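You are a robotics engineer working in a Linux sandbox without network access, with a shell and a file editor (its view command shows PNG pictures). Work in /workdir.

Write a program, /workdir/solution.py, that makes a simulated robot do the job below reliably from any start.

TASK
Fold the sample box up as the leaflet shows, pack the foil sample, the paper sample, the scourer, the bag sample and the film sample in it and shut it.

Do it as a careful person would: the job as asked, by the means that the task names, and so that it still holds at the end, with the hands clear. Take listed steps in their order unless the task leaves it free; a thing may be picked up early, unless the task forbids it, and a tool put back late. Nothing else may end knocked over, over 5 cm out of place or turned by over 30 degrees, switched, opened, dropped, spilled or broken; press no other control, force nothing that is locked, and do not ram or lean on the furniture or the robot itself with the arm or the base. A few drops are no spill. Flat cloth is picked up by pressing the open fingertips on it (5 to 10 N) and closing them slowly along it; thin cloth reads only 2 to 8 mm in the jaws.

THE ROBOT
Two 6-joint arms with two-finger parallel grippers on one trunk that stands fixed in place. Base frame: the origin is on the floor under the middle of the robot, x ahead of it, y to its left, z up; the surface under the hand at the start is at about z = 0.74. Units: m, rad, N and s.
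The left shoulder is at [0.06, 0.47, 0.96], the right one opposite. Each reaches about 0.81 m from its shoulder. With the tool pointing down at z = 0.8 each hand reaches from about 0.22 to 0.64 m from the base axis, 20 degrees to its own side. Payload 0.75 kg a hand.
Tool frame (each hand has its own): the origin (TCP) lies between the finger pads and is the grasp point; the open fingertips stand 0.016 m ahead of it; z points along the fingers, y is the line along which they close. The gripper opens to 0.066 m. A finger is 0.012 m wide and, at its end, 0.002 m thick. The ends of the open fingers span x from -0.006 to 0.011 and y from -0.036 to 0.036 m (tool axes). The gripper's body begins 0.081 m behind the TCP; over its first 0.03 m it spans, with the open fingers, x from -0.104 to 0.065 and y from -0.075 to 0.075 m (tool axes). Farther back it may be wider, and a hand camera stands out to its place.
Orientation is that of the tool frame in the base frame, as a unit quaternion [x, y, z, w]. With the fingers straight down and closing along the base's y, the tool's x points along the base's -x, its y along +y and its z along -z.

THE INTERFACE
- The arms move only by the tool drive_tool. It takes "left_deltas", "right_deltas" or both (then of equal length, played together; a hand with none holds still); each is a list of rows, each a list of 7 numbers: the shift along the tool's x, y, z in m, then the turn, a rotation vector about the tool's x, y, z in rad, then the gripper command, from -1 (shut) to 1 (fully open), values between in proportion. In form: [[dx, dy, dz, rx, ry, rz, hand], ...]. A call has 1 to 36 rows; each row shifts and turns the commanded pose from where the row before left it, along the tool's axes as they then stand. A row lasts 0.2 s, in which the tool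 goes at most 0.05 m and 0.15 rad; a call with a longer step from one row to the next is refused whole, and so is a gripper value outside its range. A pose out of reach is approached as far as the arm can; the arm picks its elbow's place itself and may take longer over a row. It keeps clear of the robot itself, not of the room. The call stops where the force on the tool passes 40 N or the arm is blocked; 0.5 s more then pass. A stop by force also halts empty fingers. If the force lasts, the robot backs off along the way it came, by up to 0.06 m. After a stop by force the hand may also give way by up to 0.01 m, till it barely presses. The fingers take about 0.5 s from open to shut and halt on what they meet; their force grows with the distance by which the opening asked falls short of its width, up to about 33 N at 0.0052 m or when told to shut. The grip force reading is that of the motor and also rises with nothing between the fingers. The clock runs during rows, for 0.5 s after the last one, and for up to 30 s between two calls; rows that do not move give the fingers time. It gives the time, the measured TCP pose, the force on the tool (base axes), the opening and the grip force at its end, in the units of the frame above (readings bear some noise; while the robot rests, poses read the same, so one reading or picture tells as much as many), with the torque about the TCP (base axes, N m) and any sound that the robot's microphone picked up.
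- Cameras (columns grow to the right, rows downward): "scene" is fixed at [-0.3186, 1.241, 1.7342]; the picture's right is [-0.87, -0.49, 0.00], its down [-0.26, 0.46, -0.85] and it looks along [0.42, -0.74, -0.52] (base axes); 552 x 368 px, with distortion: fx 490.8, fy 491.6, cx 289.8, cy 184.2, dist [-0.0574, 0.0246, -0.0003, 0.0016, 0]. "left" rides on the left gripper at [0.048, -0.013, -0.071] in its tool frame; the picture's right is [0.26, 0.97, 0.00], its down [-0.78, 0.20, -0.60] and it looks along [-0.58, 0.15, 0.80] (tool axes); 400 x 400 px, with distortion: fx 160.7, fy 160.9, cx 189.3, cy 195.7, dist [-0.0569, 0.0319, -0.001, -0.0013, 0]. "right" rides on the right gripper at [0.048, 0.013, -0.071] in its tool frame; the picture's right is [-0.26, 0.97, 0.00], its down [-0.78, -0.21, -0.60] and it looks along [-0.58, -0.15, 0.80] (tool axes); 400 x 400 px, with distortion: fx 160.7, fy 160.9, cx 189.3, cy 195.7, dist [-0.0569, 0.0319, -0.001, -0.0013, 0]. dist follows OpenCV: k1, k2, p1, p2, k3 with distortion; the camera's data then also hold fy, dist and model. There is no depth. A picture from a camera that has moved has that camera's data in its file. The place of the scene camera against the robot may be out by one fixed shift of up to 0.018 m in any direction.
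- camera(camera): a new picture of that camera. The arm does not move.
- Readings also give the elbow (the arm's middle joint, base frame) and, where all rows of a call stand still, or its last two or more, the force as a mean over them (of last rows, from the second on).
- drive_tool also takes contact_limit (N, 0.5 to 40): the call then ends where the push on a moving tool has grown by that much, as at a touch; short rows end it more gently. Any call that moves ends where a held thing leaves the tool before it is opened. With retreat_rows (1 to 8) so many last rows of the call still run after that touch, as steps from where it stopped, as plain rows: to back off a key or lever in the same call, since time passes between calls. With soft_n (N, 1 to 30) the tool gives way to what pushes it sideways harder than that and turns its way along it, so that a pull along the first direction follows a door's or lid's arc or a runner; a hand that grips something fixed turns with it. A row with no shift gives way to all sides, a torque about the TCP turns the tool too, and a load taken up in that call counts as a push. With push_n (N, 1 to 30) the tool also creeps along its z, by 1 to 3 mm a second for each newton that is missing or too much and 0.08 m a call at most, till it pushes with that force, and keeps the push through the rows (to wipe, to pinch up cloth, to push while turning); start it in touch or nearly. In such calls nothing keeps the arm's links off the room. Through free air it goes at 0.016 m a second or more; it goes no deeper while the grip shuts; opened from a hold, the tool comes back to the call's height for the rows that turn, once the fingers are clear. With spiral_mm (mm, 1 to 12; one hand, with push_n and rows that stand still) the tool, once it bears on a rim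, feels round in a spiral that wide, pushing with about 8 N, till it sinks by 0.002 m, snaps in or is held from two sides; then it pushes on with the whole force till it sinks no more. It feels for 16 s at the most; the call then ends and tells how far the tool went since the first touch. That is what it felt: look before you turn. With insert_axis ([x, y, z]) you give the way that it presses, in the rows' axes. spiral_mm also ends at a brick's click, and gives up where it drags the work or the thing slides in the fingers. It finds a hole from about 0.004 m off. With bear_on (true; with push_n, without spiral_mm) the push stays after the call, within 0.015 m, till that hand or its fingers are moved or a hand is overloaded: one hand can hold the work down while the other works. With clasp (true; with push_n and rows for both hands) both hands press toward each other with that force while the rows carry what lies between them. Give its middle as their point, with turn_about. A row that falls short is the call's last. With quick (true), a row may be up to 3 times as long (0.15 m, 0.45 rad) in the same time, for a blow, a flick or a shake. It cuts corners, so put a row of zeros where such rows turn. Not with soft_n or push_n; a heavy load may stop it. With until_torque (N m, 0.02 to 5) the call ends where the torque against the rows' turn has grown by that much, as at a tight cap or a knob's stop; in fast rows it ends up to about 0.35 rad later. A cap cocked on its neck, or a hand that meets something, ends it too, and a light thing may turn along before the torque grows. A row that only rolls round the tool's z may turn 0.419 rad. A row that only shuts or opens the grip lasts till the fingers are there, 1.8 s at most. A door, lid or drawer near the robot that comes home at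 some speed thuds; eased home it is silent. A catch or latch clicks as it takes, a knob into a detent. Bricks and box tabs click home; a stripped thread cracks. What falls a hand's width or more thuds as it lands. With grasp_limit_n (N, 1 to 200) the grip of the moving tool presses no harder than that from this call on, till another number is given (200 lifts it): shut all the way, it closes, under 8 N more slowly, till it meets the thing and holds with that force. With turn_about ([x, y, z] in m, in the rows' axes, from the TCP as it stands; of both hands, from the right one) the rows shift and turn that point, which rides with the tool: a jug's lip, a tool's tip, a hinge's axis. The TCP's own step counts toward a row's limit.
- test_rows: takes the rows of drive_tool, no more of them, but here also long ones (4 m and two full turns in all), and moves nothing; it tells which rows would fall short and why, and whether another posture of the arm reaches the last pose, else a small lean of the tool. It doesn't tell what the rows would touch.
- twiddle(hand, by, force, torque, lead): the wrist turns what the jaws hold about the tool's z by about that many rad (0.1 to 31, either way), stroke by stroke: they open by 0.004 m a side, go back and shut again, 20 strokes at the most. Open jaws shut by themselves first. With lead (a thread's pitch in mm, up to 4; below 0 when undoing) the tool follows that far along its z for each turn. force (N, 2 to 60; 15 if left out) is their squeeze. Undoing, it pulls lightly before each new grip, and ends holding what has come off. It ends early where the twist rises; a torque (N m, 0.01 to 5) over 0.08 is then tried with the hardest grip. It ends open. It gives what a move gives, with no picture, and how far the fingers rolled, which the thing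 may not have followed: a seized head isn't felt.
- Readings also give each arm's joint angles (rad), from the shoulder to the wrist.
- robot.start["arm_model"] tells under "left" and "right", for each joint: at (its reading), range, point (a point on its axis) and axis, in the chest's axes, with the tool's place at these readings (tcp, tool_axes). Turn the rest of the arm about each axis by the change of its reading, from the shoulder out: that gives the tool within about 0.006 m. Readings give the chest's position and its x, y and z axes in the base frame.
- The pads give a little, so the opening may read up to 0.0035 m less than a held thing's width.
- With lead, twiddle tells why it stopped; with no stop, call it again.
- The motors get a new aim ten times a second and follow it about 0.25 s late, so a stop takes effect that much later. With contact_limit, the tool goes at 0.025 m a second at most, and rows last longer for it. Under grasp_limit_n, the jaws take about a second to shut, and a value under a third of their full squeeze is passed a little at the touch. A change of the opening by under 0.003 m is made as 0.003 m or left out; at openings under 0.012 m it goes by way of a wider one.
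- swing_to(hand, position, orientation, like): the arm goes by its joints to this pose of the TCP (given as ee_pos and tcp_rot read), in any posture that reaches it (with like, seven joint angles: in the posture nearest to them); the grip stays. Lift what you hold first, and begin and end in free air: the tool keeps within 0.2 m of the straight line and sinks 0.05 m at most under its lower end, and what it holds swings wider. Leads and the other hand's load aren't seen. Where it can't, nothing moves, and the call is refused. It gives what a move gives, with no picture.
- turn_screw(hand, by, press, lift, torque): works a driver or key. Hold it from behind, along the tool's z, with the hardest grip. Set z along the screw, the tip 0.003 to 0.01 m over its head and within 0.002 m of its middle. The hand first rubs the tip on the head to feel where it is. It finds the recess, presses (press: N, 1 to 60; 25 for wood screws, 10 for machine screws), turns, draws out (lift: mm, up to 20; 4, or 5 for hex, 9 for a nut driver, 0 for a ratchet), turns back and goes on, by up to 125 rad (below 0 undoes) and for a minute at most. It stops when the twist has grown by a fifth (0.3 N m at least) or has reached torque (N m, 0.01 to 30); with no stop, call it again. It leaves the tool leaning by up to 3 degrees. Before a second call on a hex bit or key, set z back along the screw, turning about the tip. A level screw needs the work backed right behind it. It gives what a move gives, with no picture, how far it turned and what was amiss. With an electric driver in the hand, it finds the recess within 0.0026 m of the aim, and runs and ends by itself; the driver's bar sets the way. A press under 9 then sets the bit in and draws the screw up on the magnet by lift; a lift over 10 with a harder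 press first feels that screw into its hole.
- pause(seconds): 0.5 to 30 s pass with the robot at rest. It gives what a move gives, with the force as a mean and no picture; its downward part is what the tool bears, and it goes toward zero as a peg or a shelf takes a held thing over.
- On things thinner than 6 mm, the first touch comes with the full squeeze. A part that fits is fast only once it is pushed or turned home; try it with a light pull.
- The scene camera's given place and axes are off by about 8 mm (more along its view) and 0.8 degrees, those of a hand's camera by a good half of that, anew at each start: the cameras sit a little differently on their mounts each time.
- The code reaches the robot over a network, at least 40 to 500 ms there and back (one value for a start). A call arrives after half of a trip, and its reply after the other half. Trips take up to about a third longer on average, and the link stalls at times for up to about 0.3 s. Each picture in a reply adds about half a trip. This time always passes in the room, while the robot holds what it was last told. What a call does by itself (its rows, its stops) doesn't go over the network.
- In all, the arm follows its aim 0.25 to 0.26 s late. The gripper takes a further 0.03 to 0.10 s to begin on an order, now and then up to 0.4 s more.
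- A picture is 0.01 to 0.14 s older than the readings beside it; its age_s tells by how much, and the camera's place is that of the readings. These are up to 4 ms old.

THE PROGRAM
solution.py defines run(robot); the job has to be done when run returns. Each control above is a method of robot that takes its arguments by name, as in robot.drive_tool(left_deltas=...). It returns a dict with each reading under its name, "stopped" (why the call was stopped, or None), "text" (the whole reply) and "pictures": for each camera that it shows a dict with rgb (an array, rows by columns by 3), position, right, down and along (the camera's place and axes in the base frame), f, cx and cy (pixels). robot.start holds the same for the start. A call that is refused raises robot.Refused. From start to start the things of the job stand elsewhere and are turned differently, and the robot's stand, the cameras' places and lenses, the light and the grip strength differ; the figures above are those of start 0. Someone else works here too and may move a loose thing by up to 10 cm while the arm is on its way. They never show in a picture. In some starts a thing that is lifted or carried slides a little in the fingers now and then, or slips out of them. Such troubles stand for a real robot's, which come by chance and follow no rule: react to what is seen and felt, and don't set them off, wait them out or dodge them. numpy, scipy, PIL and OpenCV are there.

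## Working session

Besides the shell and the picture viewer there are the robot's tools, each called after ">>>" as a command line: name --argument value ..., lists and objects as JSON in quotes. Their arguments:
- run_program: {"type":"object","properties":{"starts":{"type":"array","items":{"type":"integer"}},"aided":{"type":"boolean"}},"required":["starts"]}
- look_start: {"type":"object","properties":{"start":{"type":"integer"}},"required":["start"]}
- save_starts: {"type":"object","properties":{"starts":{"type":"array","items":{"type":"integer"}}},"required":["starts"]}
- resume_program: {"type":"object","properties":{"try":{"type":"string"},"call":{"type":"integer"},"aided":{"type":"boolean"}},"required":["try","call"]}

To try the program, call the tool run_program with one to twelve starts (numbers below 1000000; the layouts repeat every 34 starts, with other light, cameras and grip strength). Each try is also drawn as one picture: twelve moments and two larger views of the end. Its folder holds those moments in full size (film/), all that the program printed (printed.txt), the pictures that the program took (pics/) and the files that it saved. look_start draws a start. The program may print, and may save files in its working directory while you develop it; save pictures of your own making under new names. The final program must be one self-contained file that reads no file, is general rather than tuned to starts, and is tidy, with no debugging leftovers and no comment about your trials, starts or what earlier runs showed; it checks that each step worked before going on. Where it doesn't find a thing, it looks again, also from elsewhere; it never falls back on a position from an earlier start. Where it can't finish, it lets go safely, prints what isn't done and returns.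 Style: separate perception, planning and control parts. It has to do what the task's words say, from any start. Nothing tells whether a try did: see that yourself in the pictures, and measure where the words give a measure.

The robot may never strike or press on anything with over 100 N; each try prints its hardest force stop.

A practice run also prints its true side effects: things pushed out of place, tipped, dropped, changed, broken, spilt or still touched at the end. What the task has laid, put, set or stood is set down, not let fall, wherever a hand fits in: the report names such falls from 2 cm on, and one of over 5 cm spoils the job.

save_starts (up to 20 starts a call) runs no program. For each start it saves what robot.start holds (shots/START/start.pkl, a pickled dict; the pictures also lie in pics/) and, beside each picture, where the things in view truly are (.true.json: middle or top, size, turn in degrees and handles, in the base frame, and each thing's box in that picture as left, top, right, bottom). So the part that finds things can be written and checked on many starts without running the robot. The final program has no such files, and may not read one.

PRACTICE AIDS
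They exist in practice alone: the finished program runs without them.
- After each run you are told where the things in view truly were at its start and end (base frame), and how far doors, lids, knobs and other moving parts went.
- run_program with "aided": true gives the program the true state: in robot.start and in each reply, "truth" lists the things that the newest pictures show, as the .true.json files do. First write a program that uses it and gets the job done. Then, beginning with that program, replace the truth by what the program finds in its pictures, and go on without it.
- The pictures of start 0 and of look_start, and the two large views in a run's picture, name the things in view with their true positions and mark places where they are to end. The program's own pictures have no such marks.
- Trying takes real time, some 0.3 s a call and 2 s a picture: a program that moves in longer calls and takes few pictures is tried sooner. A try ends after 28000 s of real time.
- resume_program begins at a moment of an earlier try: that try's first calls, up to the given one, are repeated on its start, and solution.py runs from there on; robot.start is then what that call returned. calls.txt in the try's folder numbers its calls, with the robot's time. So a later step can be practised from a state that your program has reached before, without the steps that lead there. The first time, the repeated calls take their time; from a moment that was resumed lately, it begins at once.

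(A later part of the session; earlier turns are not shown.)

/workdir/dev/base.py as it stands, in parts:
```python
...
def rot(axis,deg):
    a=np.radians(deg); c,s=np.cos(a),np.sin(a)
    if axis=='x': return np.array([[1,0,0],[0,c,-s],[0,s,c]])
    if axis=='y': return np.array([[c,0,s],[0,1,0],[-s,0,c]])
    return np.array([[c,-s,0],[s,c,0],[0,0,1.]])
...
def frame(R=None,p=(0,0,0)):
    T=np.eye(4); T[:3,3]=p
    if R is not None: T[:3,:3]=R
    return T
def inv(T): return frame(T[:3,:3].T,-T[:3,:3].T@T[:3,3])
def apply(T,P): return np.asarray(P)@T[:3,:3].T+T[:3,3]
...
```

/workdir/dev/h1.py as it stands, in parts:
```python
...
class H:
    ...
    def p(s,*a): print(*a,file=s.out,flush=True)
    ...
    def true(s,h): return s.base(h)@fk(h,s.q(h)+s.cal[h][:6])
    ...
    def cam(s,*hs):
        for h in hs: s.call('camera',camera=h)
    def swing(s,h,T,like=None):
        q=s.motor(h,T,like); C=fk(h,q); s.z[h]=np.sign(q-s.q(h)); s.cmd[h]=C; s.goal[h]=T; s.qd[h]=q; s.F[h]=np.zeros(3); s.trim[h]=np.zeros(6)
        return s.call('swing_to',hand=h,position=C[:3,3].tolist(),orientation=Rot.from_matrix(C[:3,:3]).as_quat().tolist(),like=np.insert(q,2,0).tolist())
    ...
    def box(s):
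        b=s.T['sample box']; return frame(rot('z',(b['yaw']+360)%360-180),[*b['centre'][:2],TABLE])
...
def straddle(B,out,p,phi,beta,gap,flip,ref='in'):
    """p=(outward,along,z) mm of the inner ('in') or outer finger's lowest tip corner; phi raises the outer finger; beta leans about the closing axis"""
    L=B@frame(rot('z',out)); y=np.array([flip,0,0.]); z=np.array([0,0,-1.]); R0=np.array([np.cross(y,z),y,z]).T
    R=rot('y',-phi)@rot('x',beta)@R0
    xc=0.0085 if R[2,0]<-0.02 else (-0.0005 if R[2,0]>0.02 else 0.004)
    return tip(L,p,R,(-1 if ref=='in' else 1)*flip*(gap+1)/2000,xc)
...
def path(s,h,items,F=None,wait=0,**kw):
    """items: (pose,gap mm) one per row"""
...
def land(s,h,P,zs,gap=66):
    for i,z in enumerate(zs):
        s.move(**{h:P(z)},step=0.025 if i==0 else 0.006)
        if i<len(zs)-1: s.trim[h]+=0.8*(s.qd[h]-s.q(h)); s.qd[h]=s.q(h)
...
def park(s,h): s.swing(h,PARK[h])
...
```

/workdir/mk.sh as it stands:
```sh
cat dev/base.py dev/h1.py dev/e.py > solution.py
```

```bash
cd /workdir; cat dev/e.py dev/dry.py dev/mont.py dev/flat.py dev/bundle2.py; cat runs/032_start8/out.txt | head -60
```

```text
def exp(s):
    s.cam('scene')
    for a in (('left',180,109,55.4,-55,0,-1,'right side'),('right',180,104.4,48.3,245,0,1,'right lid wing'),('right',-90,312,49,0,0,1,'lid flap')):
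        if a[-1]=='right lid wing': park(s,'left')
        try: lift(s,*a,press=28,lim=14,tries=2)
        except Exception as e: s.p(a[-1],e)
        s.move(**{a[0]:frame(p=[-.02,0,.05])@s.goal[a[0]]})
"""dry run of solution.py on a kinematic mock: python3 dev/dry.py X Y YAW  (or RUN CALL to take the state from a log)"""
import sys,json,pickle,os,copy
src=open('/workdir/solution.py').read(); os.makedirs('/workdir/tmp/dry',exist_ok=True); os.chdir('/workdir/tmp/dry'); exec(src)
class Mock:
    class Refused(Exception): pass
    def __init__(s):
        st=pickle.load(open('/workdir/shots/8/start.pkl','rb')); T={}
        for k in ('scene','left','right'):
            for t in json.load(open(f'/workdir/shots/8/pics/000_{k}.true.json'))['things']: T[t['name']]=t
        if len(sys.argv)==4: T['sample box']['centre']=[float(sys.argv[1]),float(sys.argv[2]),.741]; T['sample box']['yaw']=float(sys.argv[3])-180
        else:
            L=pickle.load(open('/workdir/runs/%s/log.pkl'%sys.argv[1],'rb')); n=int(sys.argv[2]); e=[e for e in L if e[4]==n][0]; st={**st,**[x for x in L if x[4]<=n and 'time' in x[2]][-1][2]}
            T.update({t['name']:t for t in e[3][7].values()})
        for n in ['front wall','wall top','inner wall','back wall','lid','lid flap']+[a+b for a in ('left ','right ') for b in ('side','front ear','back ear','lid wing')]: T.setdefault('sample box '+n,dict(name='sample box '+n,now=0))
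        st['truth']=list(T.values()); s.start=st; s.r=dict(st); s.cmd={h:pose(st,h) for h in SIGN}; s.q={h:joints(st,h) for h in SIGN}; s.t=0; s.minap=9
    def put(s,h):
        q=ik(h,s.cmd[h],s.q[h])
        if q is None or margin(q)<0: print('MOCK out of reach',h,s.cmd[h][:3,3]); return
        s.q[h]=q; s.r[h+'_joint angles']=np.insert(q,2,0); s.r[h+'_ee_pos']=s.cmd[h][:3,3]; s.r[h+'_tcp_rot']=Rot.from_matrix(s.cmd[h][:3,:3]).as_quat()
    def rep(s): return {**s.r,'stopped':None,'text':'','time':s.t,'pictures':{}}
    def drive_tool(s,left_deltas=None,right_deltas=None,**k):
        for h,rows in (('left',left_deltas),('right',right_deltas)):
            for r in rows or []:
                q0=s.q[h]; s.cmd[h]=s.cmd[h]@frame(expm(r[3:6]),r[:3]); s.put(h)
                if np.abs(s.q[h]-q0).max()>0.45: print('MOCK jump',h,np.round(s.q[h]-q0,2),np.round(s.q[h],2))
                s.r[h+'_finger_gap']=0.06 if 'grasp_limit_n' in k or (r[6]<-.99 and s.r[h+'_finger_gap']==0.06) else (r[6]+1)*.033
        s.t+=0.5+0.2*len(left_deltas or right_deltas); return s.rep()
    def swing_to(s,hand,position,orientation,like=None):
        s.cmd[hand]=frame(Rot.from_quat(orientation).as_matrix(),position)
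        if like: s.q[hand]=np.delete(np.array(like),2)
        s.put(hand); s.t+=2; return s.rep()
    def camera(s,camera): return s.rep()
    def pause(s,seconds): return s.rep()
m=Mock(); run(m); print('dry ok',round(m.t))
import cv2,numpy as np,glob,sys,os
run=sys.argv[1]; cols=int(sys.argv[2]); sc=float(sys.argv[3]); sel=sys.argv[4:] 
d=sorted(glob.glob(f'/workdir/runs/{run}*'))[0]
fs=sorted(glob.glob(d+'/pics/*.png'))
fs=[f for f in fs if not os.path.basename(f).startswith('000')]
if sel:
    if sel[0] in('scene','left','right'): fs=[f for f in fs if sel[0] in os.path.basename(f)]; sel=sel[1:]
    elif sel[0]=='hand': fs=[f for f in fs if 'scene' not in os.path.basename(f)]; sel=sel[1:]
    if sel: fs=eval('fs['+sel[0]+']') if ':' in sel[0] else [fs[int(i)] for i in sel]
ims=[]
for f in fs:
    im=cv2.resize(cv2.imread(f),None,fx=sc,fy=sc,interpolation=cv2.INTER_CUBIC if sc>1 else cv2.INTER_AREA); cv2.putText(im,os.path.basename(f)[:-4],(5,18),0,0.55,(0,0,255),2); ims.append(im)
H=max(i.shape[0] for i in ims);W=max(i.shape[1] for i in ims)
ims=[np.pad(i,((0,H-i.shape[0]),(0,W-i.shape[1]),(0,0))) for i in ims]
while len(ims)%cols: ims.append(ims[0]*0)
cv2.imwrite('/workdir/tmp/a.png',np.vstack([np.hstack(ims[r:r+cols]) for r in range(0,len(ims),cols)]))
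print(len(fs))
import sys; sys.path.insert(0,'/workdir/dev')
from base import *
import json,glob
def load(f):
    c=json.load(open(f[:-4]+'.json')); c['rgb']=cv2.imread(f)[:,:,::-1].copy(); return c
HALF=np.array([(43,204),(46,207),(72,207),(75,204),(105,204),(107,145),(153,145),(163,126),(164,86),(164,-86),(163,-126),(153,-145),(111,-145),(105,-150),(120,-155),(133,-168),(145,-187),(152,-203),(152,-290),(104,-310),(101,-316),(88,-363)],float)
def outline(half=HALF): return np.vstack([half,half[::-1]*[-1,1]])/1000
def samples(poly,ds=0.006):
    P=[];N=[];I=[]
    for i,(a,b) in enumerate(zip(poly,np.roll(poly,-1,0))):
        L=np.linalg.norm(b-a); n=int(L/ds); 
        for k in range(n):
            P.append(a+(b-a)*(k+.5)/n); d=(b-a)/L; N.append([-d[1],d[0]]); I.append((i,(k+.5)/n))
    return np.array(P),np.array(N),np.array(I)
def feats(rgb):
    f=cv2.GaussianBlur(rgb.astype(np.float32),(0,0),0.7); s=f.sum(2)+15
    return (f[...,0]-f[...,1])/s, s/3
def fit(c,C,poly=None,ranges=(30,20,12,8,5,4,3,3),z=0.0025):
    """C: camera in box frame"""
    P,N,I=samples(outline() if poly is None else poly); P=np.c_[P,0*P[:,0]+z]; N=np.c_[N,0*N[:,0]]
    a,lum=feats(c['rgb']); C0=C.copy()
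    for rg in ranges:
        Ci=inv(C); q=apply(Ci,P); uv=project(c,q); t=project(c,apply(Ci,P+0.001*np.c_[N[:,1],-N[:,0],0*N[:,0]]))-uv
        n=np.c_[-t[:,1],t[:,0]]; n/=np.linalg.norm(n,axis=1)[:,None]+1e-9
        n*=np.sign(((project(c,apply(Ci,P+0.001*N))-uv)*n).sum(1))[:,None]
        s=np.arange(-rg-3,rg+3.1,0.5); xy=uv[:,None]+s[None,:,None]*n[:,None]
        A=map_coordinates(a,[xy[...,1],xy[...,0]],order=1,cval=np.nan); L=map_coordinates(lum,[xy[...,1],xy[...,0]],order=1,cval=0)
        A[L<55]=np.nan
        inn=A[:,:-12];out=A[:,12:]; g=A[:,4:-8]-A[:,8:-4]
        g=np.where((inn>0.03)&(out<-0.01)&np.isfinite(g),g,0)
        sc=g*np.exp(-0.5*(s[6:-6]/rg/1.5)**2)
        k=sc.argmax(1); ok=(sc.max(1)>0.02)&(q[:,2]>0.03)&(k>0)&(k<sc.shape[1]-1)
        i=np.where(ok)[0]; k=k[i]
        w=np.stack([g[i,np.clip(k+j,0,g.shape[1]-1)] for j in range(-2,3)],1); d=s[6:-6][k]+0.5*(w*np.arange(-2,3)).sum(1)/w.sum(1)
        if len(i)<12: return C0,None
        tgt=uv[i]+d[:,None]*n[i]
        for it in range(4):
            res=lambda C:((project(c,apply(inv(C),P[i]))-tgt)*n[i]).sum(1)
            r0=res(C); J=np.stack([(res(C@frame(expm(e[:3]),e[3:]))-r0)/1e-4 for e in np.eye(6)*1e-4],1)
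            W=1/(1+(r0/max(0.7,rg/4))**2)/max(1,rg/3)**2
            D=inv(C0)@C; x=np.r_[logm(D[:3,:3]),D[:3,3]]; pr=np.diag(1/np.array([.1,.1,.1,.015,.015,.015])**2)*(4 if rg>5 else 0.2)
            H=J.T@(J*W[:,None]); e=-np.linalg.solve(H+pr,J.T@(W*r0)+pr@x); C=C@frame(expm(e[:3]),e[3:])
    r0=res(C)
    return C,dict(n=len(i),rms=np.sqrt(np.mean(np.minimum(r0**2,4))),H=H,uv=tgt,I=I[i],r=r0,P=P[i],nrm=n[i])
def draw(c,C,info=None,poly=None):
    im=cv2.resize(c['rgb'],None,fx=2,fy=2,interpolation=cv2.INTER_CUBIC); P=samples(outline() if poly is None else poly,0.002)[0]; q=apply(inv(C),np.c_[P,0*P[:,0]+.0025])
    for p in project(c,q[q[:,2]>0.02]): cv2.circle(im,(int(p[0]*2+1),int(p[1]*2+1)),1,(255,0,0),-1)
    return im[:,:,::-1]
def mount(h):
    s=-SIGN[h]; return cam_frame(dict(right=[.2563*s,.9666,0],down=[-.7763,.2052*s,-.596],along=[-.576,.1528*s,.803],position=[.0477,-.0126*s,-.0712]))
def truebox(start):
    T={}
    for c in ('scene','left','right'):
        for t in json.load(open(f'/workdir/shots/{start%34}/pics/000_{c}.true.json'))['things']: T[t['name']]=t
    b=T['sample box']; c=np.array(b['centre'][:2]); a=np.radians(b['yaw']+180)
    for n in ('sample box lid flap','sample box lid'):
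        if n in T: d=c-np.array(T[n]['centre'][:2]); a=np.arctan2(d[1],d[0])-np.pi/2; break
    return frame(rot('z',np.degrees(a)),[*c,TABLE])
if __name__=='__main__':
    for st in (8,5):
        B=truebox(st); data=[]; ims=[]
        for f in sorted(glob.glob(f'runs/005_start{st}/pics/*.png')):
            if 'scene' in f: continue
            h='left' if 'left' in f else 'right'
            c=load(f); C0=inv(B)@cam_frame(c); C,info=fit(c,C0)
            if info is None: continue
            T0=B@C0@inv(mount(h)); T=B@C@inv(mount(h)); q=ik(h,T0)
            sd=np.sqrt(np.diag(np.linalg.inv(info['H'])))
            if st==8: print(f[-13:-4],info['n'],'%.2f'%info['rms'],'dp',np.round((T-T0)[:3,3]*1000,1),'w',np.round(np.degrees(logm(T[:3,:3]@T0[:3,:3].T)),1),'dq',np.round(np.degrees(ik(h,T,q)-q),1) if q is not None and ik(h,T,q) is not None else None,'sd %.1f'%(sd[3:].max()*1000))
            data.append((h,f,c,C0,C,info)); ims.append(cv2.resize(draw(c,C),(300,300),interpolation=cv2.INTER_AREA))
        pickle.dump(data,open(f'tmp/cal{st}.pkl','wb'))
        if st==8: cv2.imwrite('tmp/a.png',np.vstack([np.hstack(ims[r*12:r*12+6]) for r in range(4) if len(ims)>=r*12+6]))
from bundle import *
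import flat
half=HALF.copy()
sets=[]
for st in (8,5):
    B=truebox(st); data=pickle.load(open(f'tmp/cal{st}.pkl','rb'))
    for h in SIGN:
        D=[]
        for hh,f,c,C0,C,info in data:
            if hh!=h: continue
            q=ik(h,B@C0@inv(mount(h)))
            if q is None or info['rms']>0.7: continue
            D.append([q,c,info,C])
        sets.append((h,B,D,np.zeros(27)))
free=list(range(18)); sig=np.r_[[.1]*6,[.01]*3,[.005]*3,[.03]*3,[.01]*3,[.02]*6,[.001]*3]
def pts(half,info,z):
    poly=outline(half); i=info['I'][:,0].astype(int); t=info['I'][:,1:]
    return np.c_[poly[i]*(1-t)+poly[(i+1)%len(poly)]*t,0*t+z]
def resid(v):
    hf=HALF+v[:HALF.size].reshape(-1,2); out=[(hf-HALF).ravel()/2,[(hf[8,0]-164.4)*10,(hf[9,0]-164.4)*10]]; k=HALF.size
    df,dcx,dcy=v[-4:-1]; bias=v[-1]
    for h,B,D,x0 in sets:
        x=np.zeros(27); x[free]=v[k:k+18]*sig[free]; out.append(v[k:k+18]); k+=18
        for q,c,info,C in D:
            Cm=inv(B)@model(h,q,x); out.append((((project(c,apply(inv(Cm),pts(hf,info,0.0025)))-info['uv'])*info['nrm']).sum(1)+bias)/2)
    return np.concatenate(out)
v=np.zeros(HALF.size+72+4)
for it in range(5):
    r=resid(v); J=np.stack([(resid(v+e*1e-3)-r)/1e-3 for e in np.eye(len(v))],1); W=1/(1+(r/0.4)**2) if it>1 else np.ones(len(r))
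    W[:HALF.size+2]=1
    v-=np.linalg.solve(J.T@(J*W[:,None])+1e-6*np.eye(len(v)),J.T@(W*r)); print(2*r.std())
print((HALF+v[:HALF.size].reshape(-1,2)).round(1).tolist(),v[-1])
k=HALF.size; hf=HALF+v[:k].reshape(-1,2)
for h,B,D,x0 in sets:
    x=np.zeros(27); x[free]=v[k:k+18]*sig[free]; k+=18; e=[];rr=[]
    for q,c,info,C in D:
        Cm=inv(B)@model(h,q,x); C2,i2=fit(c,Cm,outline(hf),(3,3)); e.append(((Cm-C2)@inv(mount(h)))[:3,3]*1000); rr.append(i2['rms'])
    print(h,np.std(e,0).round(1),np.median(np.abs(e),0).round(1),np.mean(rr).round(2),'q',np.degrees(x[:6]).round(1),'m',np.degrees(x[6:9]).round(1),(x[9:12]*1000).round(1),'b',np.degrees(x[12:15]).round(1),(x[15:18]*1000).round(1))
#7 right side shut F [ 1. -7. 23.] g60.5/7 [-0.0] [-2.  0.  2.] -179.0 0 ap291 tip [-135.   55.    0.]
#9 right side lift F [-16.   7.  26.] g55.6/12 [9.1] [-1. -1.  2.] 178.0 0 ap284 tip [-133.   61.    6.]
#10 right side lift F [-3.  1. 20.] g23.0/0 [0.0] [-3.  3.  2.] 178.0 0 ap284 tip [-119.   65.    4.]
#16 right side shut F [ 2. -9. 23.] g56.7/8 [0.0] [-2. -0.  2.] 179.0 0 ap304 tip [-137.   56.    0.]
#18 right side lift F [-6.  2. 22.] g31.1/0 [0.0] [-3.  1.  2.] 176.0 0 ap294 tip [-126.   64.    4.]
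right side no lift
#27 right lid wing shut F [-7. -3. 22.] g62.1/7 [0.1] [-1. -0.  2.] 176.0 0 ap384 tip [-123. -245.    1.]
#29 right lid wing lift F [-17.  -4.  25.] g61.3/11 [14.1] [-3.  2.  2.] 178.0 0 ap381 tip [-120. -246.    7.]
#30 right lid wing lift F [-18.  -5.  27.] g61.3/14 [16.4] [-4.  2.  2.] 178.0 0 ap381 tip [-118. -247.    8.]
#31 right lid wing lift F [-19.  -5.  27.] g61.0/14 [18.4] [-4.  2.  2.] 179.0 0 ap381 tip [-115. -248.    9.]
#32 right lid wing lift F [-18.  -4.  27.] g60.5/13 [21.7] [-5.  2.  2.] 179.0 0 ap382 tip [-113. -249.   10.]
#33 right lid wing lift F [-3.  1. 16.] g22.4/0 [5.9] [-8. -7.  2.] 180.0 0 ap394 tip [ -95. -260.    8.]
#39 right lid wing shut F [-6. -4. 25.] g62.1/7 [5.9] [-1. -0.  2.] 177.0 0 ap392 tip [-124. -245.    2.]
#41 right lid wing lift F [-16.  -4.  24.] g59.4/12 [20.1] [-4.  2.  2.] 178.0 0 ap389 tip [-118. -247.    7.]
#42 right lid wing lift F [-17.  -4.  26.] g59.4/14 [22.1] [-5.  2.  2.] 178.0 0 ap390 tip [-118. -247.    8.]
#43 right lid wing lift F [-16.  -3.  24.] g59.1/13 [24.3] [-5.  2.  2.] 179.0 0 ap390 tip [-116. -249.    9.]
#44 right lid wing lift F [-18.  -2.  24.] g58.6/12 [27.6] [-5.  2.  2.] 179.0 0 ap390 tip [-113. -250.   10.]
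#45 right lid wing lift F [-21.  -2.  30.] g56.4/13 [40.7] [-4.  1.  2.] -179.0 0 ap391 tip [-104. -253.   15.]
#47 right lid wing set F [ 5.  5. -8.] g65.9/0 [16.2] [-2.  1.  2.] -179.0 0 ap373 tip [-124. -241.   58.]
#54 lid flap shut F [-8. -1. 26.] g61.8/8 [0.1] [ 0. -0.  2.] -179.0 0 ap538 tip [  -0. -329.    2.]
#56 lid flap lift F [-12. -11.  25.] g60.8/12 [14.0] [ 0. -0.  2.] -179.0 0 ap511 tip [  -1. -329.    8.]
#57 lid flap lift F [-10. -13.  27.] g60.5/14 [16.2] [ 1. -0.  2.] -179.0 0 ap504 tip [  -1. -328.    9.]
#58 lid flap lift F [ -9. -14.  26.] g60.2/14 [18.2] [4. 1. 2.] -179.0 0 ap497 tip [  -2. -327.    9.]
#59 lid flap lift F [ -9. -15.  26.] g59.9/13 [21.0] [7. 3. 2.] 180.0 0 ap488 tip [  -2. -325.   10.]
#60 lid flap lift F [-3. -8. 20.] g24.0/0 [4.3] [6. 2. 2.] 179.0 0 ap442 tip [  -7. -307.    9.]
#66 lid flap shut F [-3. -1. 28.] g64.8/7 [4.3] [0. 0. 2.] 180.0 0 ap556 tip [   0. -331.    2.]
#68 lid flap lift F [ -8. -11.  23.] g59.7/12 [18.8] [1. 1. 2.] 180.0 0 ap528 tip [  -0. -327.    8.]
#69 lid flap lift F [ -4. -10.  24.] g59.4/14 [21.0] [3. 2. 2.] 179.0 0 ap521 tip [  -1. -327.    8.]
#70 lid flap lift F [ -8. -13.  23.] g59.1/13 [22.6] [6. 3. 2.] 179.0 0 ap515 tip [  -1. -325.    9.]
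#71 lid flap lift F [ -8. -12.  24.] g58.9/12 [26.0] [10.  4.  2.] 178.0 0 ap504 tip [  -2. -323.   11.]
#72 lid flap lift F [ -8. -18.  32.] g57.0/13 [39.3] [19. 10.  2.] 176.0 0 ap463 tip [  -4. -315.   15.]
#74 lid flap set F [  1.   1. -10.] g65.6/0 [15.8] [19. 14.  2.] 176.0 0 ap543 tip [   0. -332.   56.]
```

View /workdir/start0/pics/000_scene.png

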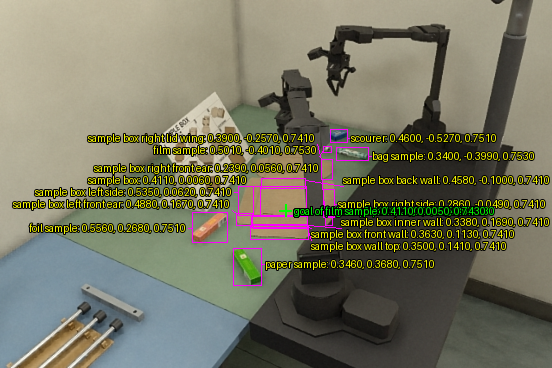

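```bash
cd /workdir; ls runs/032_start8 runs/010_start8; for d in runs/0*; do n=$(cat $d/out.txt 2>/dev/null | wc -l); echo "$(basename $d) $n $(head -c 150 $d/out.txt 2>/dev/null | head -1)"; done
```

```text
runs/010_start8:
calls.txt
film
film.png
log.pkl
out.txt
pics
printed.txt
solution.py

runs/032_start8:
calls.txt
film
film.png
log.pkl
out.txt
pics
printed.txt
solution.py
003_start8 0 
004_start8 0 
005_start5 0 
005_start8 0 
006_start8 48 /workdir/runs/006_start8 True
007_start5 38 time: 2.0
007_start8 38 time: 2.1
008_start8 29 [[-1.     0.     0.   ]
009_start8 27 #11 press t17  r tip(1 19 7) err(0 -0 2) F(-5 1 18) g0 box (1 1 1) -179.0 0 
010_start8 19 #45 arc t65  l tip(34 173 46) err(8 11 3) F(1 10 -4) g66 box (4 -7 1) 179.0 0 fw=0 wt=16 iw=35
011_start8 15 #73 push t131  l tip(25 113 30) err(-0 5 0) F(-13 13 6) g0 box (8 -8 1) 177.0 0 fw=4 wt=9 iw=129
012_start8 3 left -0.03 0.97 unreachable left [0.64  0.007 0.937] None
013_start8 16 #9 down t11  r tip(121 -256 2) err(-1 -10 1) F(-21 -5 24) g66 box (0 0 2) -179.0 0 llw=0
014_start8 17 #8 down t10  r tip(-123 -246 2) err(-1 -5 0) F(-1 0 20) g65 box (1 -0 2) -179.0 0 rlw=0
015_start8 20 #7 down t9  r tip(-121 -241 1) err(0 -0 -0) F(0 1 21) g66 box (0 0 1) -179.0 0 rlw=0
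016_start8 7 right side b-30 lim6 phi-2.5: 0.2 3.6 g65.9/0 | 0.1 2.7 g53.7/7 | 2.3 2.8 g52.7/4 a2.1 | 4.8 2.3 g52.1/8 a5.0 end -0.0 [ 5. -1.]
017_start8 37 #11 right lid wing shut g51.6/3 ang -0.1 [ 2. -0.  2.] -179.0 0
018_start8 28 #4 hold g65.9/0 [] [0. 0. 1.] -179.0 0
019_start8 18 left hand would fall short: row 2 (row 2: the arm would meet the robot's body; short by 0.005 m and 0.0 rad; no clear posture reaches the last pose fr
020_start8 21 right  b0 lim8 phi-2.2 sh4:  0.5  3.0 g65.9/0 |  0.0  2.3 g62.9/7 | 10.8  2.9 g62.1/6 a13.2 end 0.7 [0. 0.]
021_start8 18 b20 lim6 gap0 bias0:  0.3/2.5 g65.6/0 |  0.2/2.0 g62.1/5 |  3.5/2.4 g61.8/4 a4.2 |  5.3/2.4 g61.8/4 a6.3 |  8.3/2.1 g61.6/4 a10.4 [-3. -8.]
022_start8 3 #15 left side lift g40.5/1 [0.5] [2. 5. 1.] -177.0 0 ap297 tip [130.  52.   5.]
023_start8 0 
024_start8 12 lim7 press13 pn0 | B164,0.9 A98,7.8 g65.9/0 a-0 | B165,0.8 A98,2.7 g65.9/0 a0 | B164,0.4 A103,2.3 g61.0/5 a0 | B163,0.4 A102,2.2 g60.5/8 a5 | B144,9.2
025_start8 15 l6 p13 pn0 f0 | B-0.6 A102,2.2 g61.3/4 a0 | B-0.3 A106,2.2 g57.8/8 a4 | B8.8 A108,2.6 g38.9/0 a0 [-1.  0.]
026_start8 24 shut e0.0 y38.5 A101.1,38.4,2.7 g62.4/4.0 a0.2 F[ 19. -16.   7.]
027_start8 10 l5 p22 | e-0.6 A102 g61.8/5.2 a0.2 Fz6 | e-0.4 A102 g61.3/3.2 a4.6 Fz11 | e-0.4 A102 g61.0/3.1 a8.3 Fz12 | e0.5 A102 g60.5/5.6 a12.7 Fz12 [-2.  0.]
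028_start8 2 #11 drag g65.9/0 [] [13.  1.  2.] 180.0 0 ap-6 tip [ 2. 34. 90.]
029_start8 8 #11 drag g65.9/0 [] [15. -5.  2.] -175.0 0 ap117 tip [ 4. 35. 93.]
030_start8 10 STOP stopped in row 2 (left hand): the force on the tool passed its limit at 40 N (the readings are from after the stop); the commanded pose is now th
031_start8 33 #7 right side shut g59.9/6 [-0.0] [-2.  0.  2.] -179.0 0 ap292 tip [-135.   56.    1.]
032_start8 32 #7 right side shut F [ 1. -7. 23.] g60.5/7 [-0.0] [-2.  0.  2.] -179.0 0 ap291 tip [-135.   55.    0.]
```

```bash
cd /workdir; for n in 009 010 011 013 014 015 018; do echo "== $n"; cut -c1-150 runs/${n}_start8/out.txt | head -22; done; awk '/^def exp/,0' runs/018_start8/solution.py | head -40
```

```text
== 009
#11 press t17  r tip(1 19 7) err(0 -0 2) F(-5 1 18) g0 box (1 1 1) -179.0 0 
#15 near t24  l tip(25 212 8) err(0 0 0) F(-12 6 7) g66 box (1 1 1) -179.0 0 fw=0 wt=-0 iw=-0
#16 down t25  l tip(25 211 1) err(-0 1 1) F(-14 5 8) g66 box (1 -0 1) -179.0 0 fw=0 wt=-0 iw=-0
#17 in t27  l tip(27 210 1) err(2 5 1) F(-13 9 11) g66 box (1 -0 1) -179.0 0 fw=0 wt=-0 iw=-0
#18 in t28  l tip(28 205 1) err(3 5 1) F(-13 10 12) g66 box (0 0 1) -179.0 0 fw=0 wt=-0 iw=-0
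#19 in t29  l tip(29 202 1) err(4 7 1) F(-14 12 11) g66 box (1 -0 1) -179.0 0 fw=0 wt=-0 iw=-0
#20 in t31  l tip(31 201 1) err(6 11 1) F(-15 15 13) g66 box (1 -1 1) -180.0 0 fw=0 wt=-0 iw=-0
#21 in t32  l tip(35 197 2) err(10 17 1) F(-14 22 13) g66 box (2 -4 1) 180.0 0 fw=0 wt=-0 iw=-0
#23 up t34  l tip(35 197 1) err(9 17 -2) F(7 14 -8) g66 box (2 -4 1) 180.0 0 fw=0 wt=-0 iw=-0
#24 up t36  l tip(34 197 4) err(9 19 -4) F(10 15 -11) g66 box (2 -4 1) 180.0 0 fw=1 wt=0 iw=0
#25 up t37  l tip(35 197 9) err(10 21 -6) F(-3 18 -8) g66 box (2 -4 1) 180.0 0 fw=1 wt=3 iw=3
#26 up t39  l tip(23 170 23) err(-2 0 -2) F(-3 1 -8) g66 box (3 -5 1) 179.0 0 fw=0 wt=-0 iw=0
#27 up t41  l tip(24 165 34) err(-1 -0 -1) F(-0 0 -10) g66 box (3 -5 1) 179.0 0 fw=0 wt=-0 iw=0
#29 back t43  l tip(25 230 60) err(-0 -0 -0) F(14 -3 -9) g66 box (3 -5 1) 179.0 0 fw=0 wt=-0 iw=0
#32 near t46  l tip(25 213 8) err(-0 1 -0) F(-12 4 7) g66 box (3 -5 1) 179.0 0 fw=0 wt=-0 iw=0
#33 down t48  l tip(26 211 1) err(1 -0 1) F(-15 5 11) g66 box (3 -5 1) 179.0 0 fw=0 wt=-0 iw=0
#34 in t49  l tip(28 209 1) err(3 4 1) F(-15 10 12) g66 box (3 -5 1) 179.0 0 fw=0 wt=-0 iw=0
#35 in t51  l tip(28 204 1) err(3 4 1) F(-12 6 8) g66 box (3 -5 1) 179.0 0 fw=0 wt=-0 iw=0
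#36 in t52  l tip(27 199 1) err(2 4 1) F(-11 5 8) g66 box (3 -5 1) 179.0 0 fw=0 wt=-0 iw=0
#37 in t54  l tip(30 197 1) err(5 7 1) F(-12 12 10) g66 box (3 -5 1) 179.0 0 fw=0 wt=-0 iw=0
#38 in t55  l tip(33 196 0) err(8 16 0) F(-15 20 14) g66 box (3 -6 1) 179.0 0 fw=0 wt=-0 iw=-0
#40 up t57  l tip(34 196 1) err(9 15 -2) F(13 14 -10) g66 box (3 -6 1) 179.0 0 fw=0 wt=-0 iw=-0
== 010
#45 arc t65  l tip(34 173 46) err(8 11 3) F(1 10 -4) g66 box (4 -7 1) 179.0 0 fw=0 wt=16 iw=35
#46 arc t66  l tip(27 156 52) err(2 1 4) F(-1 1 -6) g66 box (4 -7 1) 179.0 0 fw=0 wt=1 iw=17
#47 arc t68  l tip(26 148 54) err(1 -0 2) F(-4 3 -6) g66 box (4 -7 1) 179.0 0 fw=0 wt=1 iw=17
#48 back t70  l tip(24 214 61) err(-0 -1 1) F(14 -4 -10) g66 box (4 -7 1) 179.0 0 fw=-0 wt=1 iw=17
#49 rest t74  l tip(23 215 61) err(-2 0 1) F(12 -4 -10) g66 box (4 -7 1) 179.0 0 fw=-0 wt=1 iw=17
#54 push t80  l tip(24 194 7) err(-1 9 -3) F(-20 14 8) g0 box (4 -7 1) 179.0 0 fw=-0 wt=0 iw=15
#55 push t81  l tip(26 190 16) err(2 14 -4) F(-9 16 -5) g0 box (5 -8 1) 178.0 0 fw=-0 wt=3 iw=23
#56 push t83  l tip(30 172 37) err(5 12 7) F(-11 16 4) g0 box (6 -9 1) 178.0 0 fw=-0 wt=10 iw=44
#57 push t85  l tip(28 149 37) err(3 4 2) F(-13 11 7) g0 box (6 -9 1) 178.0 0 fw=-0 wt=14 iw=68
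#58 push t86  l tip(28 137 35) err(3 7 -0) F(-14 14 5) g0 box (6 -9 1) 178.0 0 fw=3 wt=14 iw=82
#59 back t88  l tip(23 200 33) err(-2 -0 -2) F(15 -6 -10) g0 box (6 -9 1) 178.0 0 fw=1 wt=4 iw=40
#60 rest t99  l tip(22 201 35) err(-3 1 -0) F(8 -3 -6) g0 box (6 -9 1) 178.0 0 fw=1 wt=4 iw=40
#65 push t107  l tip(28 153 36) err(3 3 1) F(-14 11 7) g0 box (8 -7 1) 177.0 0 fw=-0 wt=9 iw=70
#66 push t109  l tip(27 136 33) err(2 6 -2) F(-15 14 6) g0 box (8 -7 1) 177.0 0 fw=1 wt=12 iw=89
#67 push t110  l tip(26 121 33) err(1 6 -2) F(-16 14 5) g0 box (8 -8 1) 177.0 0 fw=7 wt=12 iw=112
#68 push t112  l tip(28 106 30) err(3 6 0) F(-14 14 6) g0 box (8 -8 1) 177.0 0 fw=6 wt=12 iw=133
#69 push t114  l tip(25 86 26) err(0 1 1) F(-13 9 5) g0 box (8 -8 1) 177.0 0 fw=-0 wt=3 iw=110
#70 back t116  l tip(25 200 60) err(-0 0 -0) F(16 -7 -8) g0 box (8 -8 1) 177.0 0 fw=-0 wt=2 iw=58
#71 rest t127  l tip(23 202 61) err(-2 2 1) F(11 -4 -5) g0 box (8 -8 1) 177.0 0 fw=-0 wt=2 iw=58
== 011
#73 push t131  l tip(25 113 30) err(-0 5 0) F(-13 13 6) g0 box (8 -8 1) 177.0 0 fw=4 wt=9 iw=129
#74 back t133  box (8 -8 1) 177.0 0 fw=1 wt=4 iw=72
#75 push t136  l tip(26 112 29) err(1 4 -1) F(-13 13 6) g0 box (8 -8 1) 177.0 0 fw=3 wt=9 iw=130
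#76 held t167  l tip(28 109 29) err(3 1 -1) F(-2 4 4) g0 box (8 -9 1) 177.0 0 fw=3 wt=9 iw=133
#77 back t169  box (8 -9 1) 177.0 0 fw=0 wt=4 iw=74
#78 push t172  l tip(26 114 29) err(1 4 -1) F(-16 12 5) g0 box (8 -9 1) 177.0 0 fw=3 wt=9 iw=127
#79 push t174  l tip(27 109 23) err(2 3 1) F(-12 11 7) g0 box (8 -9 1) 177.0 0 fw=1 wt=9 iw=139
#80 push t175  l tip(27 106 17) err(2 2 3) F(-14 11 8) g0 box (8 -9 1) 177.0 0 fw=-0 wt=10 iw=150
#81 push t176  l tip(27 105 12) err(2 1 4) F(-14 11 11) g0 box (8 -9 1) 177.0 0 fw=-0 wt=12 iw=155
#82 push t178  l tip(27 103 9) err(2 -1 7) F(-14 11 13) g0 box (8 -9 1) 177.0 0 fw=-0 wt=20 iw=155
#84 back t181  box (8 -9 1) 177.0 0 fw=-0 wt=6 iw=88
#85 push t185  l tip(25 105 11) err(-0 1 3) F(-15 12 10) g0 box (8 -9 1) 177.0 0 fw=-0 wt=14 iw=155
#87 held t207  l tip(24 107 5) err(-1 2 0) F(-0 -2 20) g0 box (8 -9 1) 177.0 0 fw=-0 wt=25 iw=155
#89 back t211  box (8 -9 1) 177.0 0 fw=0 wt=12 iw=93
#90 rest t241  box (8 -9 1) 177.0 0 fw=0 wt=12 iw=93
== 013
#9 down t11  r tip(121 -256 2) err(-1 -10 1) F(-21 -5 24) g66 box (0 0 2) -179.0 0 llw=0
#10 shut t12  r tip(121 -255 4) err(3 -10 2) F(23 5 4) g61 box (1 -0 2) -179.0 0 llw=2
#11 turn t15  r tip(116 -252 19) err(1 -7 2) F(11 -2 2) g57 box (1 3 2) -179.0 0 llw=0
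#14 off t18  r tip(121 -244 78) err(0 0 -1) F(-3 1 -7) g66 box (0 5 2) -179.0 0 llw=0
#18 down t24  r tip(-126 -244 1) err(-3 -3 -0) F(-5 -4 22) g65 box (0 0 2) -179.0 0 rlw=0
#19 shut t25  r tip(-122 -243 1) err(-3 -2 -1) F(-15 -10 17) g58 box (2 1 2) -179.0 0 rlw=0
#20 turn t28  r tip(-113 -243 17) err(1 -1 -1) F(-17 -5 17) g56 box (4 2 2) -179.0 0 rlw=0
#23 off t31  r tip(-121 -241 77) err(-0 0 -1) F(13 8 -4) g66 box (7 3 2) -179.0 0 rlw=0
#27 down t36  r tip(-0 -335 1) err(-4 -3 -0) F(-7 -4 21) g66 box (0 0 2) -179.0 0 lf=0
#28 shut t37  r tip(2 -331 2) err(-1 -4 -0) F(-17 -9 18) g59 box (2 -0 2) -179.0 0 lf=0
#29 turn t40  r tip(2 -324 17) err(-2 -1 -1) F(-12 -14 19) g55 box (4 1 2) -179.0 0 lf=0
#32 off t43  r tip(6 -331 77) err(2 -1 -2) F(17 9 -4) g66 box (4 5 2) -179.0 0 lf=0
#39 down t52  r tip(-135 3 6) err(-0 -4 0) F(-7 -12 21) g66 box (0 0 2) -179.0 0 rs=0
#40 shut t53  r tip(-139 3 5) err(-8 -4 -0) F(-16 -19 23) g59 box (0 0 2) -179.0 0 rs=0
#41 turn t56  r tip(-130 5 20) err(-5 -2 -1) F(-18 -9 19) g56 box (2 2 1) -179.0 0 rs=0
#44 off t59  r tip(-133 9 82) err(-1 2 -1) F(15 16 -5) g66 box (8 -0 2) -179.0 0 rs=0
== 014
#8 down t10  r tip(-123 -246 2) err(-1 -5 0) F(-1 0 20) g65 box (1 -0 2) -179.0 0 rlw=0
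#9 shut 14.7 t12  r tip(-121 -243 2) err(-3 -2 0) F(-15 -9 16) g55 box (4 2 2) -179.0 0 rlw=1
#11 turn 0.1 t15  r tip(-107 -243 15) err(3 -1 -1) F(-16 -4 18) g48 box (9 6 2) -178.0 0 rlw=6
#14 off t18  r tip(-120 -240 78) err(1 1 -1) F(13 8 -4) g66 box (13 5 2) -178.0 0 rlw=6
#17 down t23  r tip(-0 -334 1) err(-4 -4 -0) F(1 -0 27) g65 box (0 0 2) -178.0 0 lf=0
#18 shut 19.5 t24  r tip(2 -333 2) err(-2 -8 0) F(-19 -11 24) g49 box (0 2 2) -178.0 0 lf=1
#20 turn 0.1 t27  r tip(3 -315 12) err(-0 -1 -1) F(-11 -16 23) g39 box (14 16 2) -180.0 0 lf=0
#23 off t30  r tip(4 -329 77) err(0 -0 -2) F(17 9 -4) g66 box (11 24 2) -180.0 0 lf=0
#29 down t38  r tip(121 -252 2) err(-0 -6 1) F(-12 -1 26) g65 box (0 0 2) -180.0 0 llw=0
#30 shut 8.4 t40  r tip(121 -256 2) err(3 -10 1) F(28 13 8) g53 box (-2 -2 2) 180.0 0 llw=1
#32 turn 0.1 t43  r tip(109 -253 16) err(-1 -9 1) F(16 0 7) g49 box (-10 2 2) 180.0 0 llw=0
#35 off t47  r tip(121 -244 78) err(1 0 -1) F(-19 -6 2) g66 box (-11 6 2) 179.0 0 llw=0
#38 down t52  r tip(-136 3 7) err(-2 -4 2) F(-6 -4 24) g65 box (0 0 2) 179.0 0 rs=0
#39 shut 2.4 t54  r tip(-143 4 6) err(-13 -2 1) F(-15 -12 28) g51 box (0 0 2) 179.0 0 rs=0
STOP stopped in row 7 (right hand): the force on the tool passed its limit at 40 N (the readings are from after the stop); the commanded pose is now t
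#41 turn 0.1 t56  r tip(-121 -2 15) err(0 0 0) F(12 13 2) g50 box (19 -5 1) 179.0 0 rs=-0
#44 off t61  r tip(-131 11 97) err(1 4 14) F(15 19 -5) g66 box (31 -11 2) 179.0 0 rs=0
== 015
#7 down t9  r tip(-121 -241 1) err(0 -0 -0) F(0 1 21) g66 box (0 0 1) -179.0 0 rlw=0
#8 shut 8.4 t12  r tip(-122 -241 1) err(-2 0 -0) F(-14 -7 18) g62 box (-1 -1 2) -179.0 0 rlw=0
#10 turn 7.4 t13  r tip(-122 -241 5) err(-2 -0 -1) F(-15 -5 19) g62 box (-1 0 2) -179.0 0 rlw=10
#11 turn 5.8 t14  r tip(-119 -241 8) err(-1 -0 -1) F(-17 -7 18) g62 box (0 0 2) -179.0 0 rlw=16
#12 turn 4.6 t16  r tip(-118 -242 10) err(-0 -0 -1) F(-17 -5 18) g61 box (0 0 2) -179.0 0 rlw=22
#13 turn 6.4 t17  r tip(-116 -242 13) err(1 -0 -1) F(-17 -4 20) g60 box (0 0 2) -179.0 0 rlw=28
#14 turn 5.1 t19  r tip(-112 -242 17) err(3 -1 -1) F(-18 -3 22) g58 box (0 0 2) -179.0 0 rlw=41
#17 off t22  r tip(-119 -242 77) err(2 -1 -2) F(13 8 -4) g66 box (1 -0 2) -178.0 0 rlw=16
#24 down t31  r tip(-0 -330 1) err(-4 1 -0) F(0 0 22) g66 box (0 0 2) -178.0 0 lf=0
#25 shut 7.0 t34  r tip(0 -328 1) err(-4 1 -0) F(-11 -2 19) g63 box (1 -0 2) -178.0 0 lf=0
#27 turn 6.9 t36  r tip(-1 -322 17) err(-4 2 -2) F(-13 -14 21) g59 box (3 1 2) -179.0 0 lf=40
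#30 off t39  r tip(3 -329 78) err(-1 0 -1) F(17 9 -4) g66 box (4 2 2) -179.0 0 lf=16
#34 down t45  r tip(121 -245 2) err(-0 -0 0) F(-2 4 21) g65 box (0 -0 2) -179.0 0 llw=0
#35 shut 5.8 t47  r tip(122 -254 2) err(2 -9 1) F(18 7 4) g51 box (-0 -5 2) -180.0 0 llw=2
#37 turn 19.8 t51  r tip(103 -248 6) err(-11 -3 -13) F(9 2 -4) g0 box (-2 -4 2) 180.0 0 llw=0
#40 off t54  r tip(120 -244 73) err(-1 1 -6) F(-14 -4 -1) g66 box (-7 -1 2) 178.0 0 llw=0
#47 down t65  r tip(-133 5 5) err(1 -2 -1) F(-2 -2 16) g66 box (-0 1 1) 177.0 0 rs=0
#48 shut 5.4 t67  r tip(-133 5 6) err(-0 -2 -0) F(-3 -2 17) g63 box (-1 1 1) 178.0 0 rs=0
#50 turn 0.1 t69  r tip(-121 -2 17) err(4 -8 -5) F(-10 -4 18) g45 box (-1 -4 1) 178.0 0 rs=0
#53 off t73  r tip(-132 8 83) err(-1 1 0) F(13 16 -6) g66 box (4 -5 2) 178.0 0 rs=0
== 018
#4 hold g65.9/0 [] [0. 0. 1.] -179.0 0
#5 drag g65.6/0 [] [-47.  10.   1.] -176.0 0
#5  t8  l tip(-54 21 5) err(6 8 -0) F(16 -14 1) g66 box (-47 10 1) -176.0 0 
#18 left side shut g58.3/8 [0.7] [0. 0. 1.] -175.0 0
#19 left side S1 g16.2/0 [0.6] [0. 0. 2.] -175.0 0
#21 left side back g65.6/0 [0.6] [0. 0. 2.] -175.0 0
#22 left side up g65.6/0 [0.6] [-1.  0.  2.] -175.0 0
#23 left side over g65.6/0 [0.6] [-1.  0.  2.] -175.0 0
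#25 left side off g65.6/0 [0.6] [-1.  0.  2.] -175.0 0
STOP None ["left hand out of reach, approached as far as the arm can: row 5 (row 5: the arm would meet the robot's body; short by 0.005 m and 0.0 rad)
STOP None ["left hand out of reach, approached as far as the arm can: row 2 (row 2: the arm would meet the robot's body; short by 0.004 m and 0.0 rad)
STOP None ["left hand out of reach, approached as far as the arm can: row 1 (row 1: the arm would meet the robot's body; short by 0.025 m and 0.035 ra
STOP None ["left hand out of reach, approached as far as the arm can: row 1 (row 1: the arm would meet the robot's body; short by 0.025 m and 0.035 ra
#32 right side shut g47.8/0 [0.0] [0. 0. 2.] -175.0 0
STOP None ["left hand out of reach, approached as far as the arm can: row 1 (row 1: the arm would meet the robot's body; short by 0.025 m and 0.087 ra
#33 right side S1 g11.6/0 [0.0] [0. 0. 2.] -175.0 0
#35 right side back g65.9/0 [0.0] [0. 0. 2.] -175.0 0
#36 right side up g65.9/0 [0.0] [0. 0. 2.] -175.0 0
#37 right side over g65.9/0 [0.0] [0. 0. 2.] -175.0 0
#39 right side off g65.9/0 [0.0] [0. 0. 2.] -175.0 0
#51 right lid wing shut g60.5/6 [0.2] [0. 0. 1.] -175.0 0
#52 right lid wing S1 g37.3/0 [1.0] [0. 1. 1.] -175.0 0
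def expm(w): return cv2.Rodrigues(np.asarray(w,float))[0]
def logm(R): return Rot.from_matrix(R).as_rotvec()
def frame(R=None,p=(0,0,0)):
    T=np.eye(4); T[:3,3]=p
    if R is not None: T[:3,:3]=R
    return T
def inv(T): return frame(T[:3,:3].T,-T[:3,:3].T@T[:3,3])
def apply(T,P): return np.asarray(P)@T[:3,:3].T+T[:3,3]
DOWN=np.diag([-1.,1,-1])
SIGN={'left':-1,'right':1}
SHOULDER={'left':np.array([0.06,0.47,0.96]),'right':np.array([0.06,-0.47,0.96])}
UPPER=np.array([0.05955,0,0.3]); FORE=0.3; HAND=0.1998
LIM=np.array([[-3.054,3.054],[-1.815,1.2217],[0.035,3.106],[-3.054,3.054],[-1.8326,2.199],[-3.054,3.054]])
def _ry(a): c,s=np.cos(a),np.sin(a); return np.array([[c,0,s],[0,1,0],[-s,0,c]])
def _rz(a): c,s=np.cos(a),np.sin(a); return np.array([[c,-s,0],[s,c,0],[0,0,1.]])
def chain(h,q):
    s=SIGN[h]; R1=_rz(s*q[0]); p0=SHOULDER[h]
    p1=p0+R1@_ry(q[1])@UPPER; R3=R1@_ry(q[1]+q[2]); p2=p1+FORE*R3[:,2]
    R4=R3@_rz(s*q[3]); R=R4@_ry(q[4])@_rz(s*q[5])
    axes=np.array([s*R1[:,2],R1[:,1],R1[:,1],s*R3[:,2],R4[:,1],s*R[:,2]])
    return frame(R,p2+HAND*R[:,2]),np.array([p0,p0,p1,p2,p2,p2]),axes
def fk(h,q): return chain(h,q)[0]
def jac(h,q):
    T,P,A=chain(h,q); return np.vstack([np.cross(A,T[:3,3]-P).T,A.T])
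def ik(h,T,near=None):
    s=SIGN[h]; w=T[:3,3]-HAND*T[:3,2]-SHOULDER[h]; d=np.linalg.norm(w); u=np.linalg.norm(UPPER)
    if d>u+FORE-1e-4: return None
    az=np.arctan2(w[1],w[0]); off=np.arctan2(UPPER[0],UPPER[2])
    bend=np.arccos(np.clip((d*d-u*u-FORE**2)/(2*u*FORE),-1,1))
    a1=np.arctan2(np.hypot(w[0],w[1]),w[2])-np.arctan2(FORE*np.sin(bend),u+FORE*np.cos(bend))
    M=(_rz(az)@_ry(a1+bend)).T@T[:3,:3]
    sols=[]
    for k in (1,-1):
        q=np.array([s*az,a1-off,bend+off,s*np.arctan2(k*M[1,2],k*M[0,2]),k*np.arccos(np.clip(M[2,2],-1,1)),s*np.arctan2(k*M[2,1],-k*M[2,0])])
        sols.append(q)
    if near is None: return sols[0]
    return min(sols,key=lambda q:np.abs(q-near).max())
def margin(q): return -1 if q is None else min((q-LIM[:,0]).min(),(LIM[:,1]-q).min())
def pose(r,h): return frame(Rot.from_quat(r[h+'_tcp_rot']).as_matrix(),r[h+'_ee_pos'])
def joints(r,h): return np.delete(np.array(r[h+'_joint angles']),2)
```

```bash
cd /workdir; cat > dev/e.py <<'E'
def lift2(s,h,out,hinge,w,along,flip,parts,lim=8,press=20,clear=2.5,phis=((0,1,2,3.5,5),(6.5,8),(10,12),(14,16),(18,20,22),(24,27,30)),swing=True,phi0=-2.8):
    B=s.box(); a=67-clear-w; s.trim[h]*=0; L=B@frame(rot('z',out))
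    def P(z,phi,gap=64): return straddle(B,out,[hinge-a,along,z],phi,0,gap,flip)
    def Q(u,z,phi=-3): return straddle(B,out,[hinge+u,along,z],phi,0,66,flip,'out')
    def r(t):
        g=s.r[h+'_finger_gap']/2+.0005; Ln=s.box()@frame(rot('z',out)); A,Bt=[apply(inv(Ln)@s.true(h),[.004,k*flip*g,.016])*1000 for k in (-1,1)]
        s.p('#%d'%(s.n0+len(s.log)),t,'A(%.1f %.0f %.1f) B(%.1f %.1f)'%(A[0]-hinge,A[1],A[2],Bt[0]-hinge,Bt[2]),'g%.1f/%.0f'%(s.r[h+'_finger_gap']*1000,s.r[h+'_grasp_force']),[s.T[p]['now'] if p in s.fresh else None for p in parts],np.round(s.r[h+'_ft_force']))
    s.g[h]=1
    if swing: s.swing(h,P(90,phi0,66))
    land(s,h,lambda z:P(z,phi0,66),(22,11,3))
    s.path(h,[(P(3,phi0,66),66)],[0,0,-press])
    s.path(h,[(P(3,phi0),0)],wait=4,grasp_limit_n=lim*.65); r('shut')
    for ps in phis:
        s.path(h,[(P(3,p),0) for p in ps],grasp_limit_n=lim); r('phi%g'%ps[-1])
        if s.r[h+'_finger_gap']<0.045: break
    top=ps[-1]
    s.path(h,[(P(6,top),0)],[0,0,0]); s.path(h,[(P(9,top,66),66)]*2+[(Q(w+6,z,p*top/30),66) for z,p in ((36,24),(34,15),(32,6),(40,-2),(55,-2))]); r('set')
def exp(s):
    s.cam('scene'); s.p(s.box()[:3,3])
    park(s,'right')
    lift2(s,'left',180,109,55.4,0,-1,['right side'])
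    lift2(s,'left',180,109,53.5,-120,-1,['right side','right front ear'])
    lift2(s,'left',90,85.6,60.2,-130,1,['left side','left front ear'])
E
sh mk.sh; python3 dev/dry.py 0.39 0.04 0; cat tmp/dry/out.txt | head -3
```

```text
[0.39 0.04 0.74]
#8 shut A(-1.8 -13 -11.5) B(59.2 -13.5) g60.0/0 [0.0] [ 1. -1. -0.]
#9 phi5 A(-7.9 -13 -10.0) B(52.9 -5.1) g60.0/0 [0.0] [ 1. -1. -0.]Traceback (most recent call last):
  File "/workdir/dev/dry.py", line 34, in <module>
    m=Mock(); run(m); print('dry ok',round(m.t))
              ~~~^^^
  File "<string>", line 157, in run
  File "<string>", line 279, in exp
  File "<string>", line 270, in lift2
  File "<string>", line 174, in path
  File "<string>", line 99, in motor
Exception: unreachable left [0.524 0.146 0.769] [ 0.696  1.237  0.474 -0.26   1.654  0.706]
```

```bash
cd /workdir; sed -i "s/lift2(s,'left',90,85.6,60.2,-130,1,\['left side','left front ear'\])/lift2(s,'left',90,85.6,60.2,130,1,['right side','right back ear','right front ear'])/" dev/e.py; python3 - <<'E'
import re
s=open('/workdir/dev/e.py').read()
s=s.replace("    lift2(s,'left',180,109,53.5,-120,-1,['right side','right front ear'])\n","")
s+="    lift2(s,'right',180,109,53.5,120,1,['right side','right back ear'])\n"
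s=s.replace("    lift2(s,'right',180,109,53.5,120","    park(s,'left'); lift2(s,'right',180,109,53.5,120")
open('/workdir/dev/e.py','w').write(s)
E
sh mk.sh; python3 dev/dry.py 0.39 0.04 0
```

```text
dry ok 56
```

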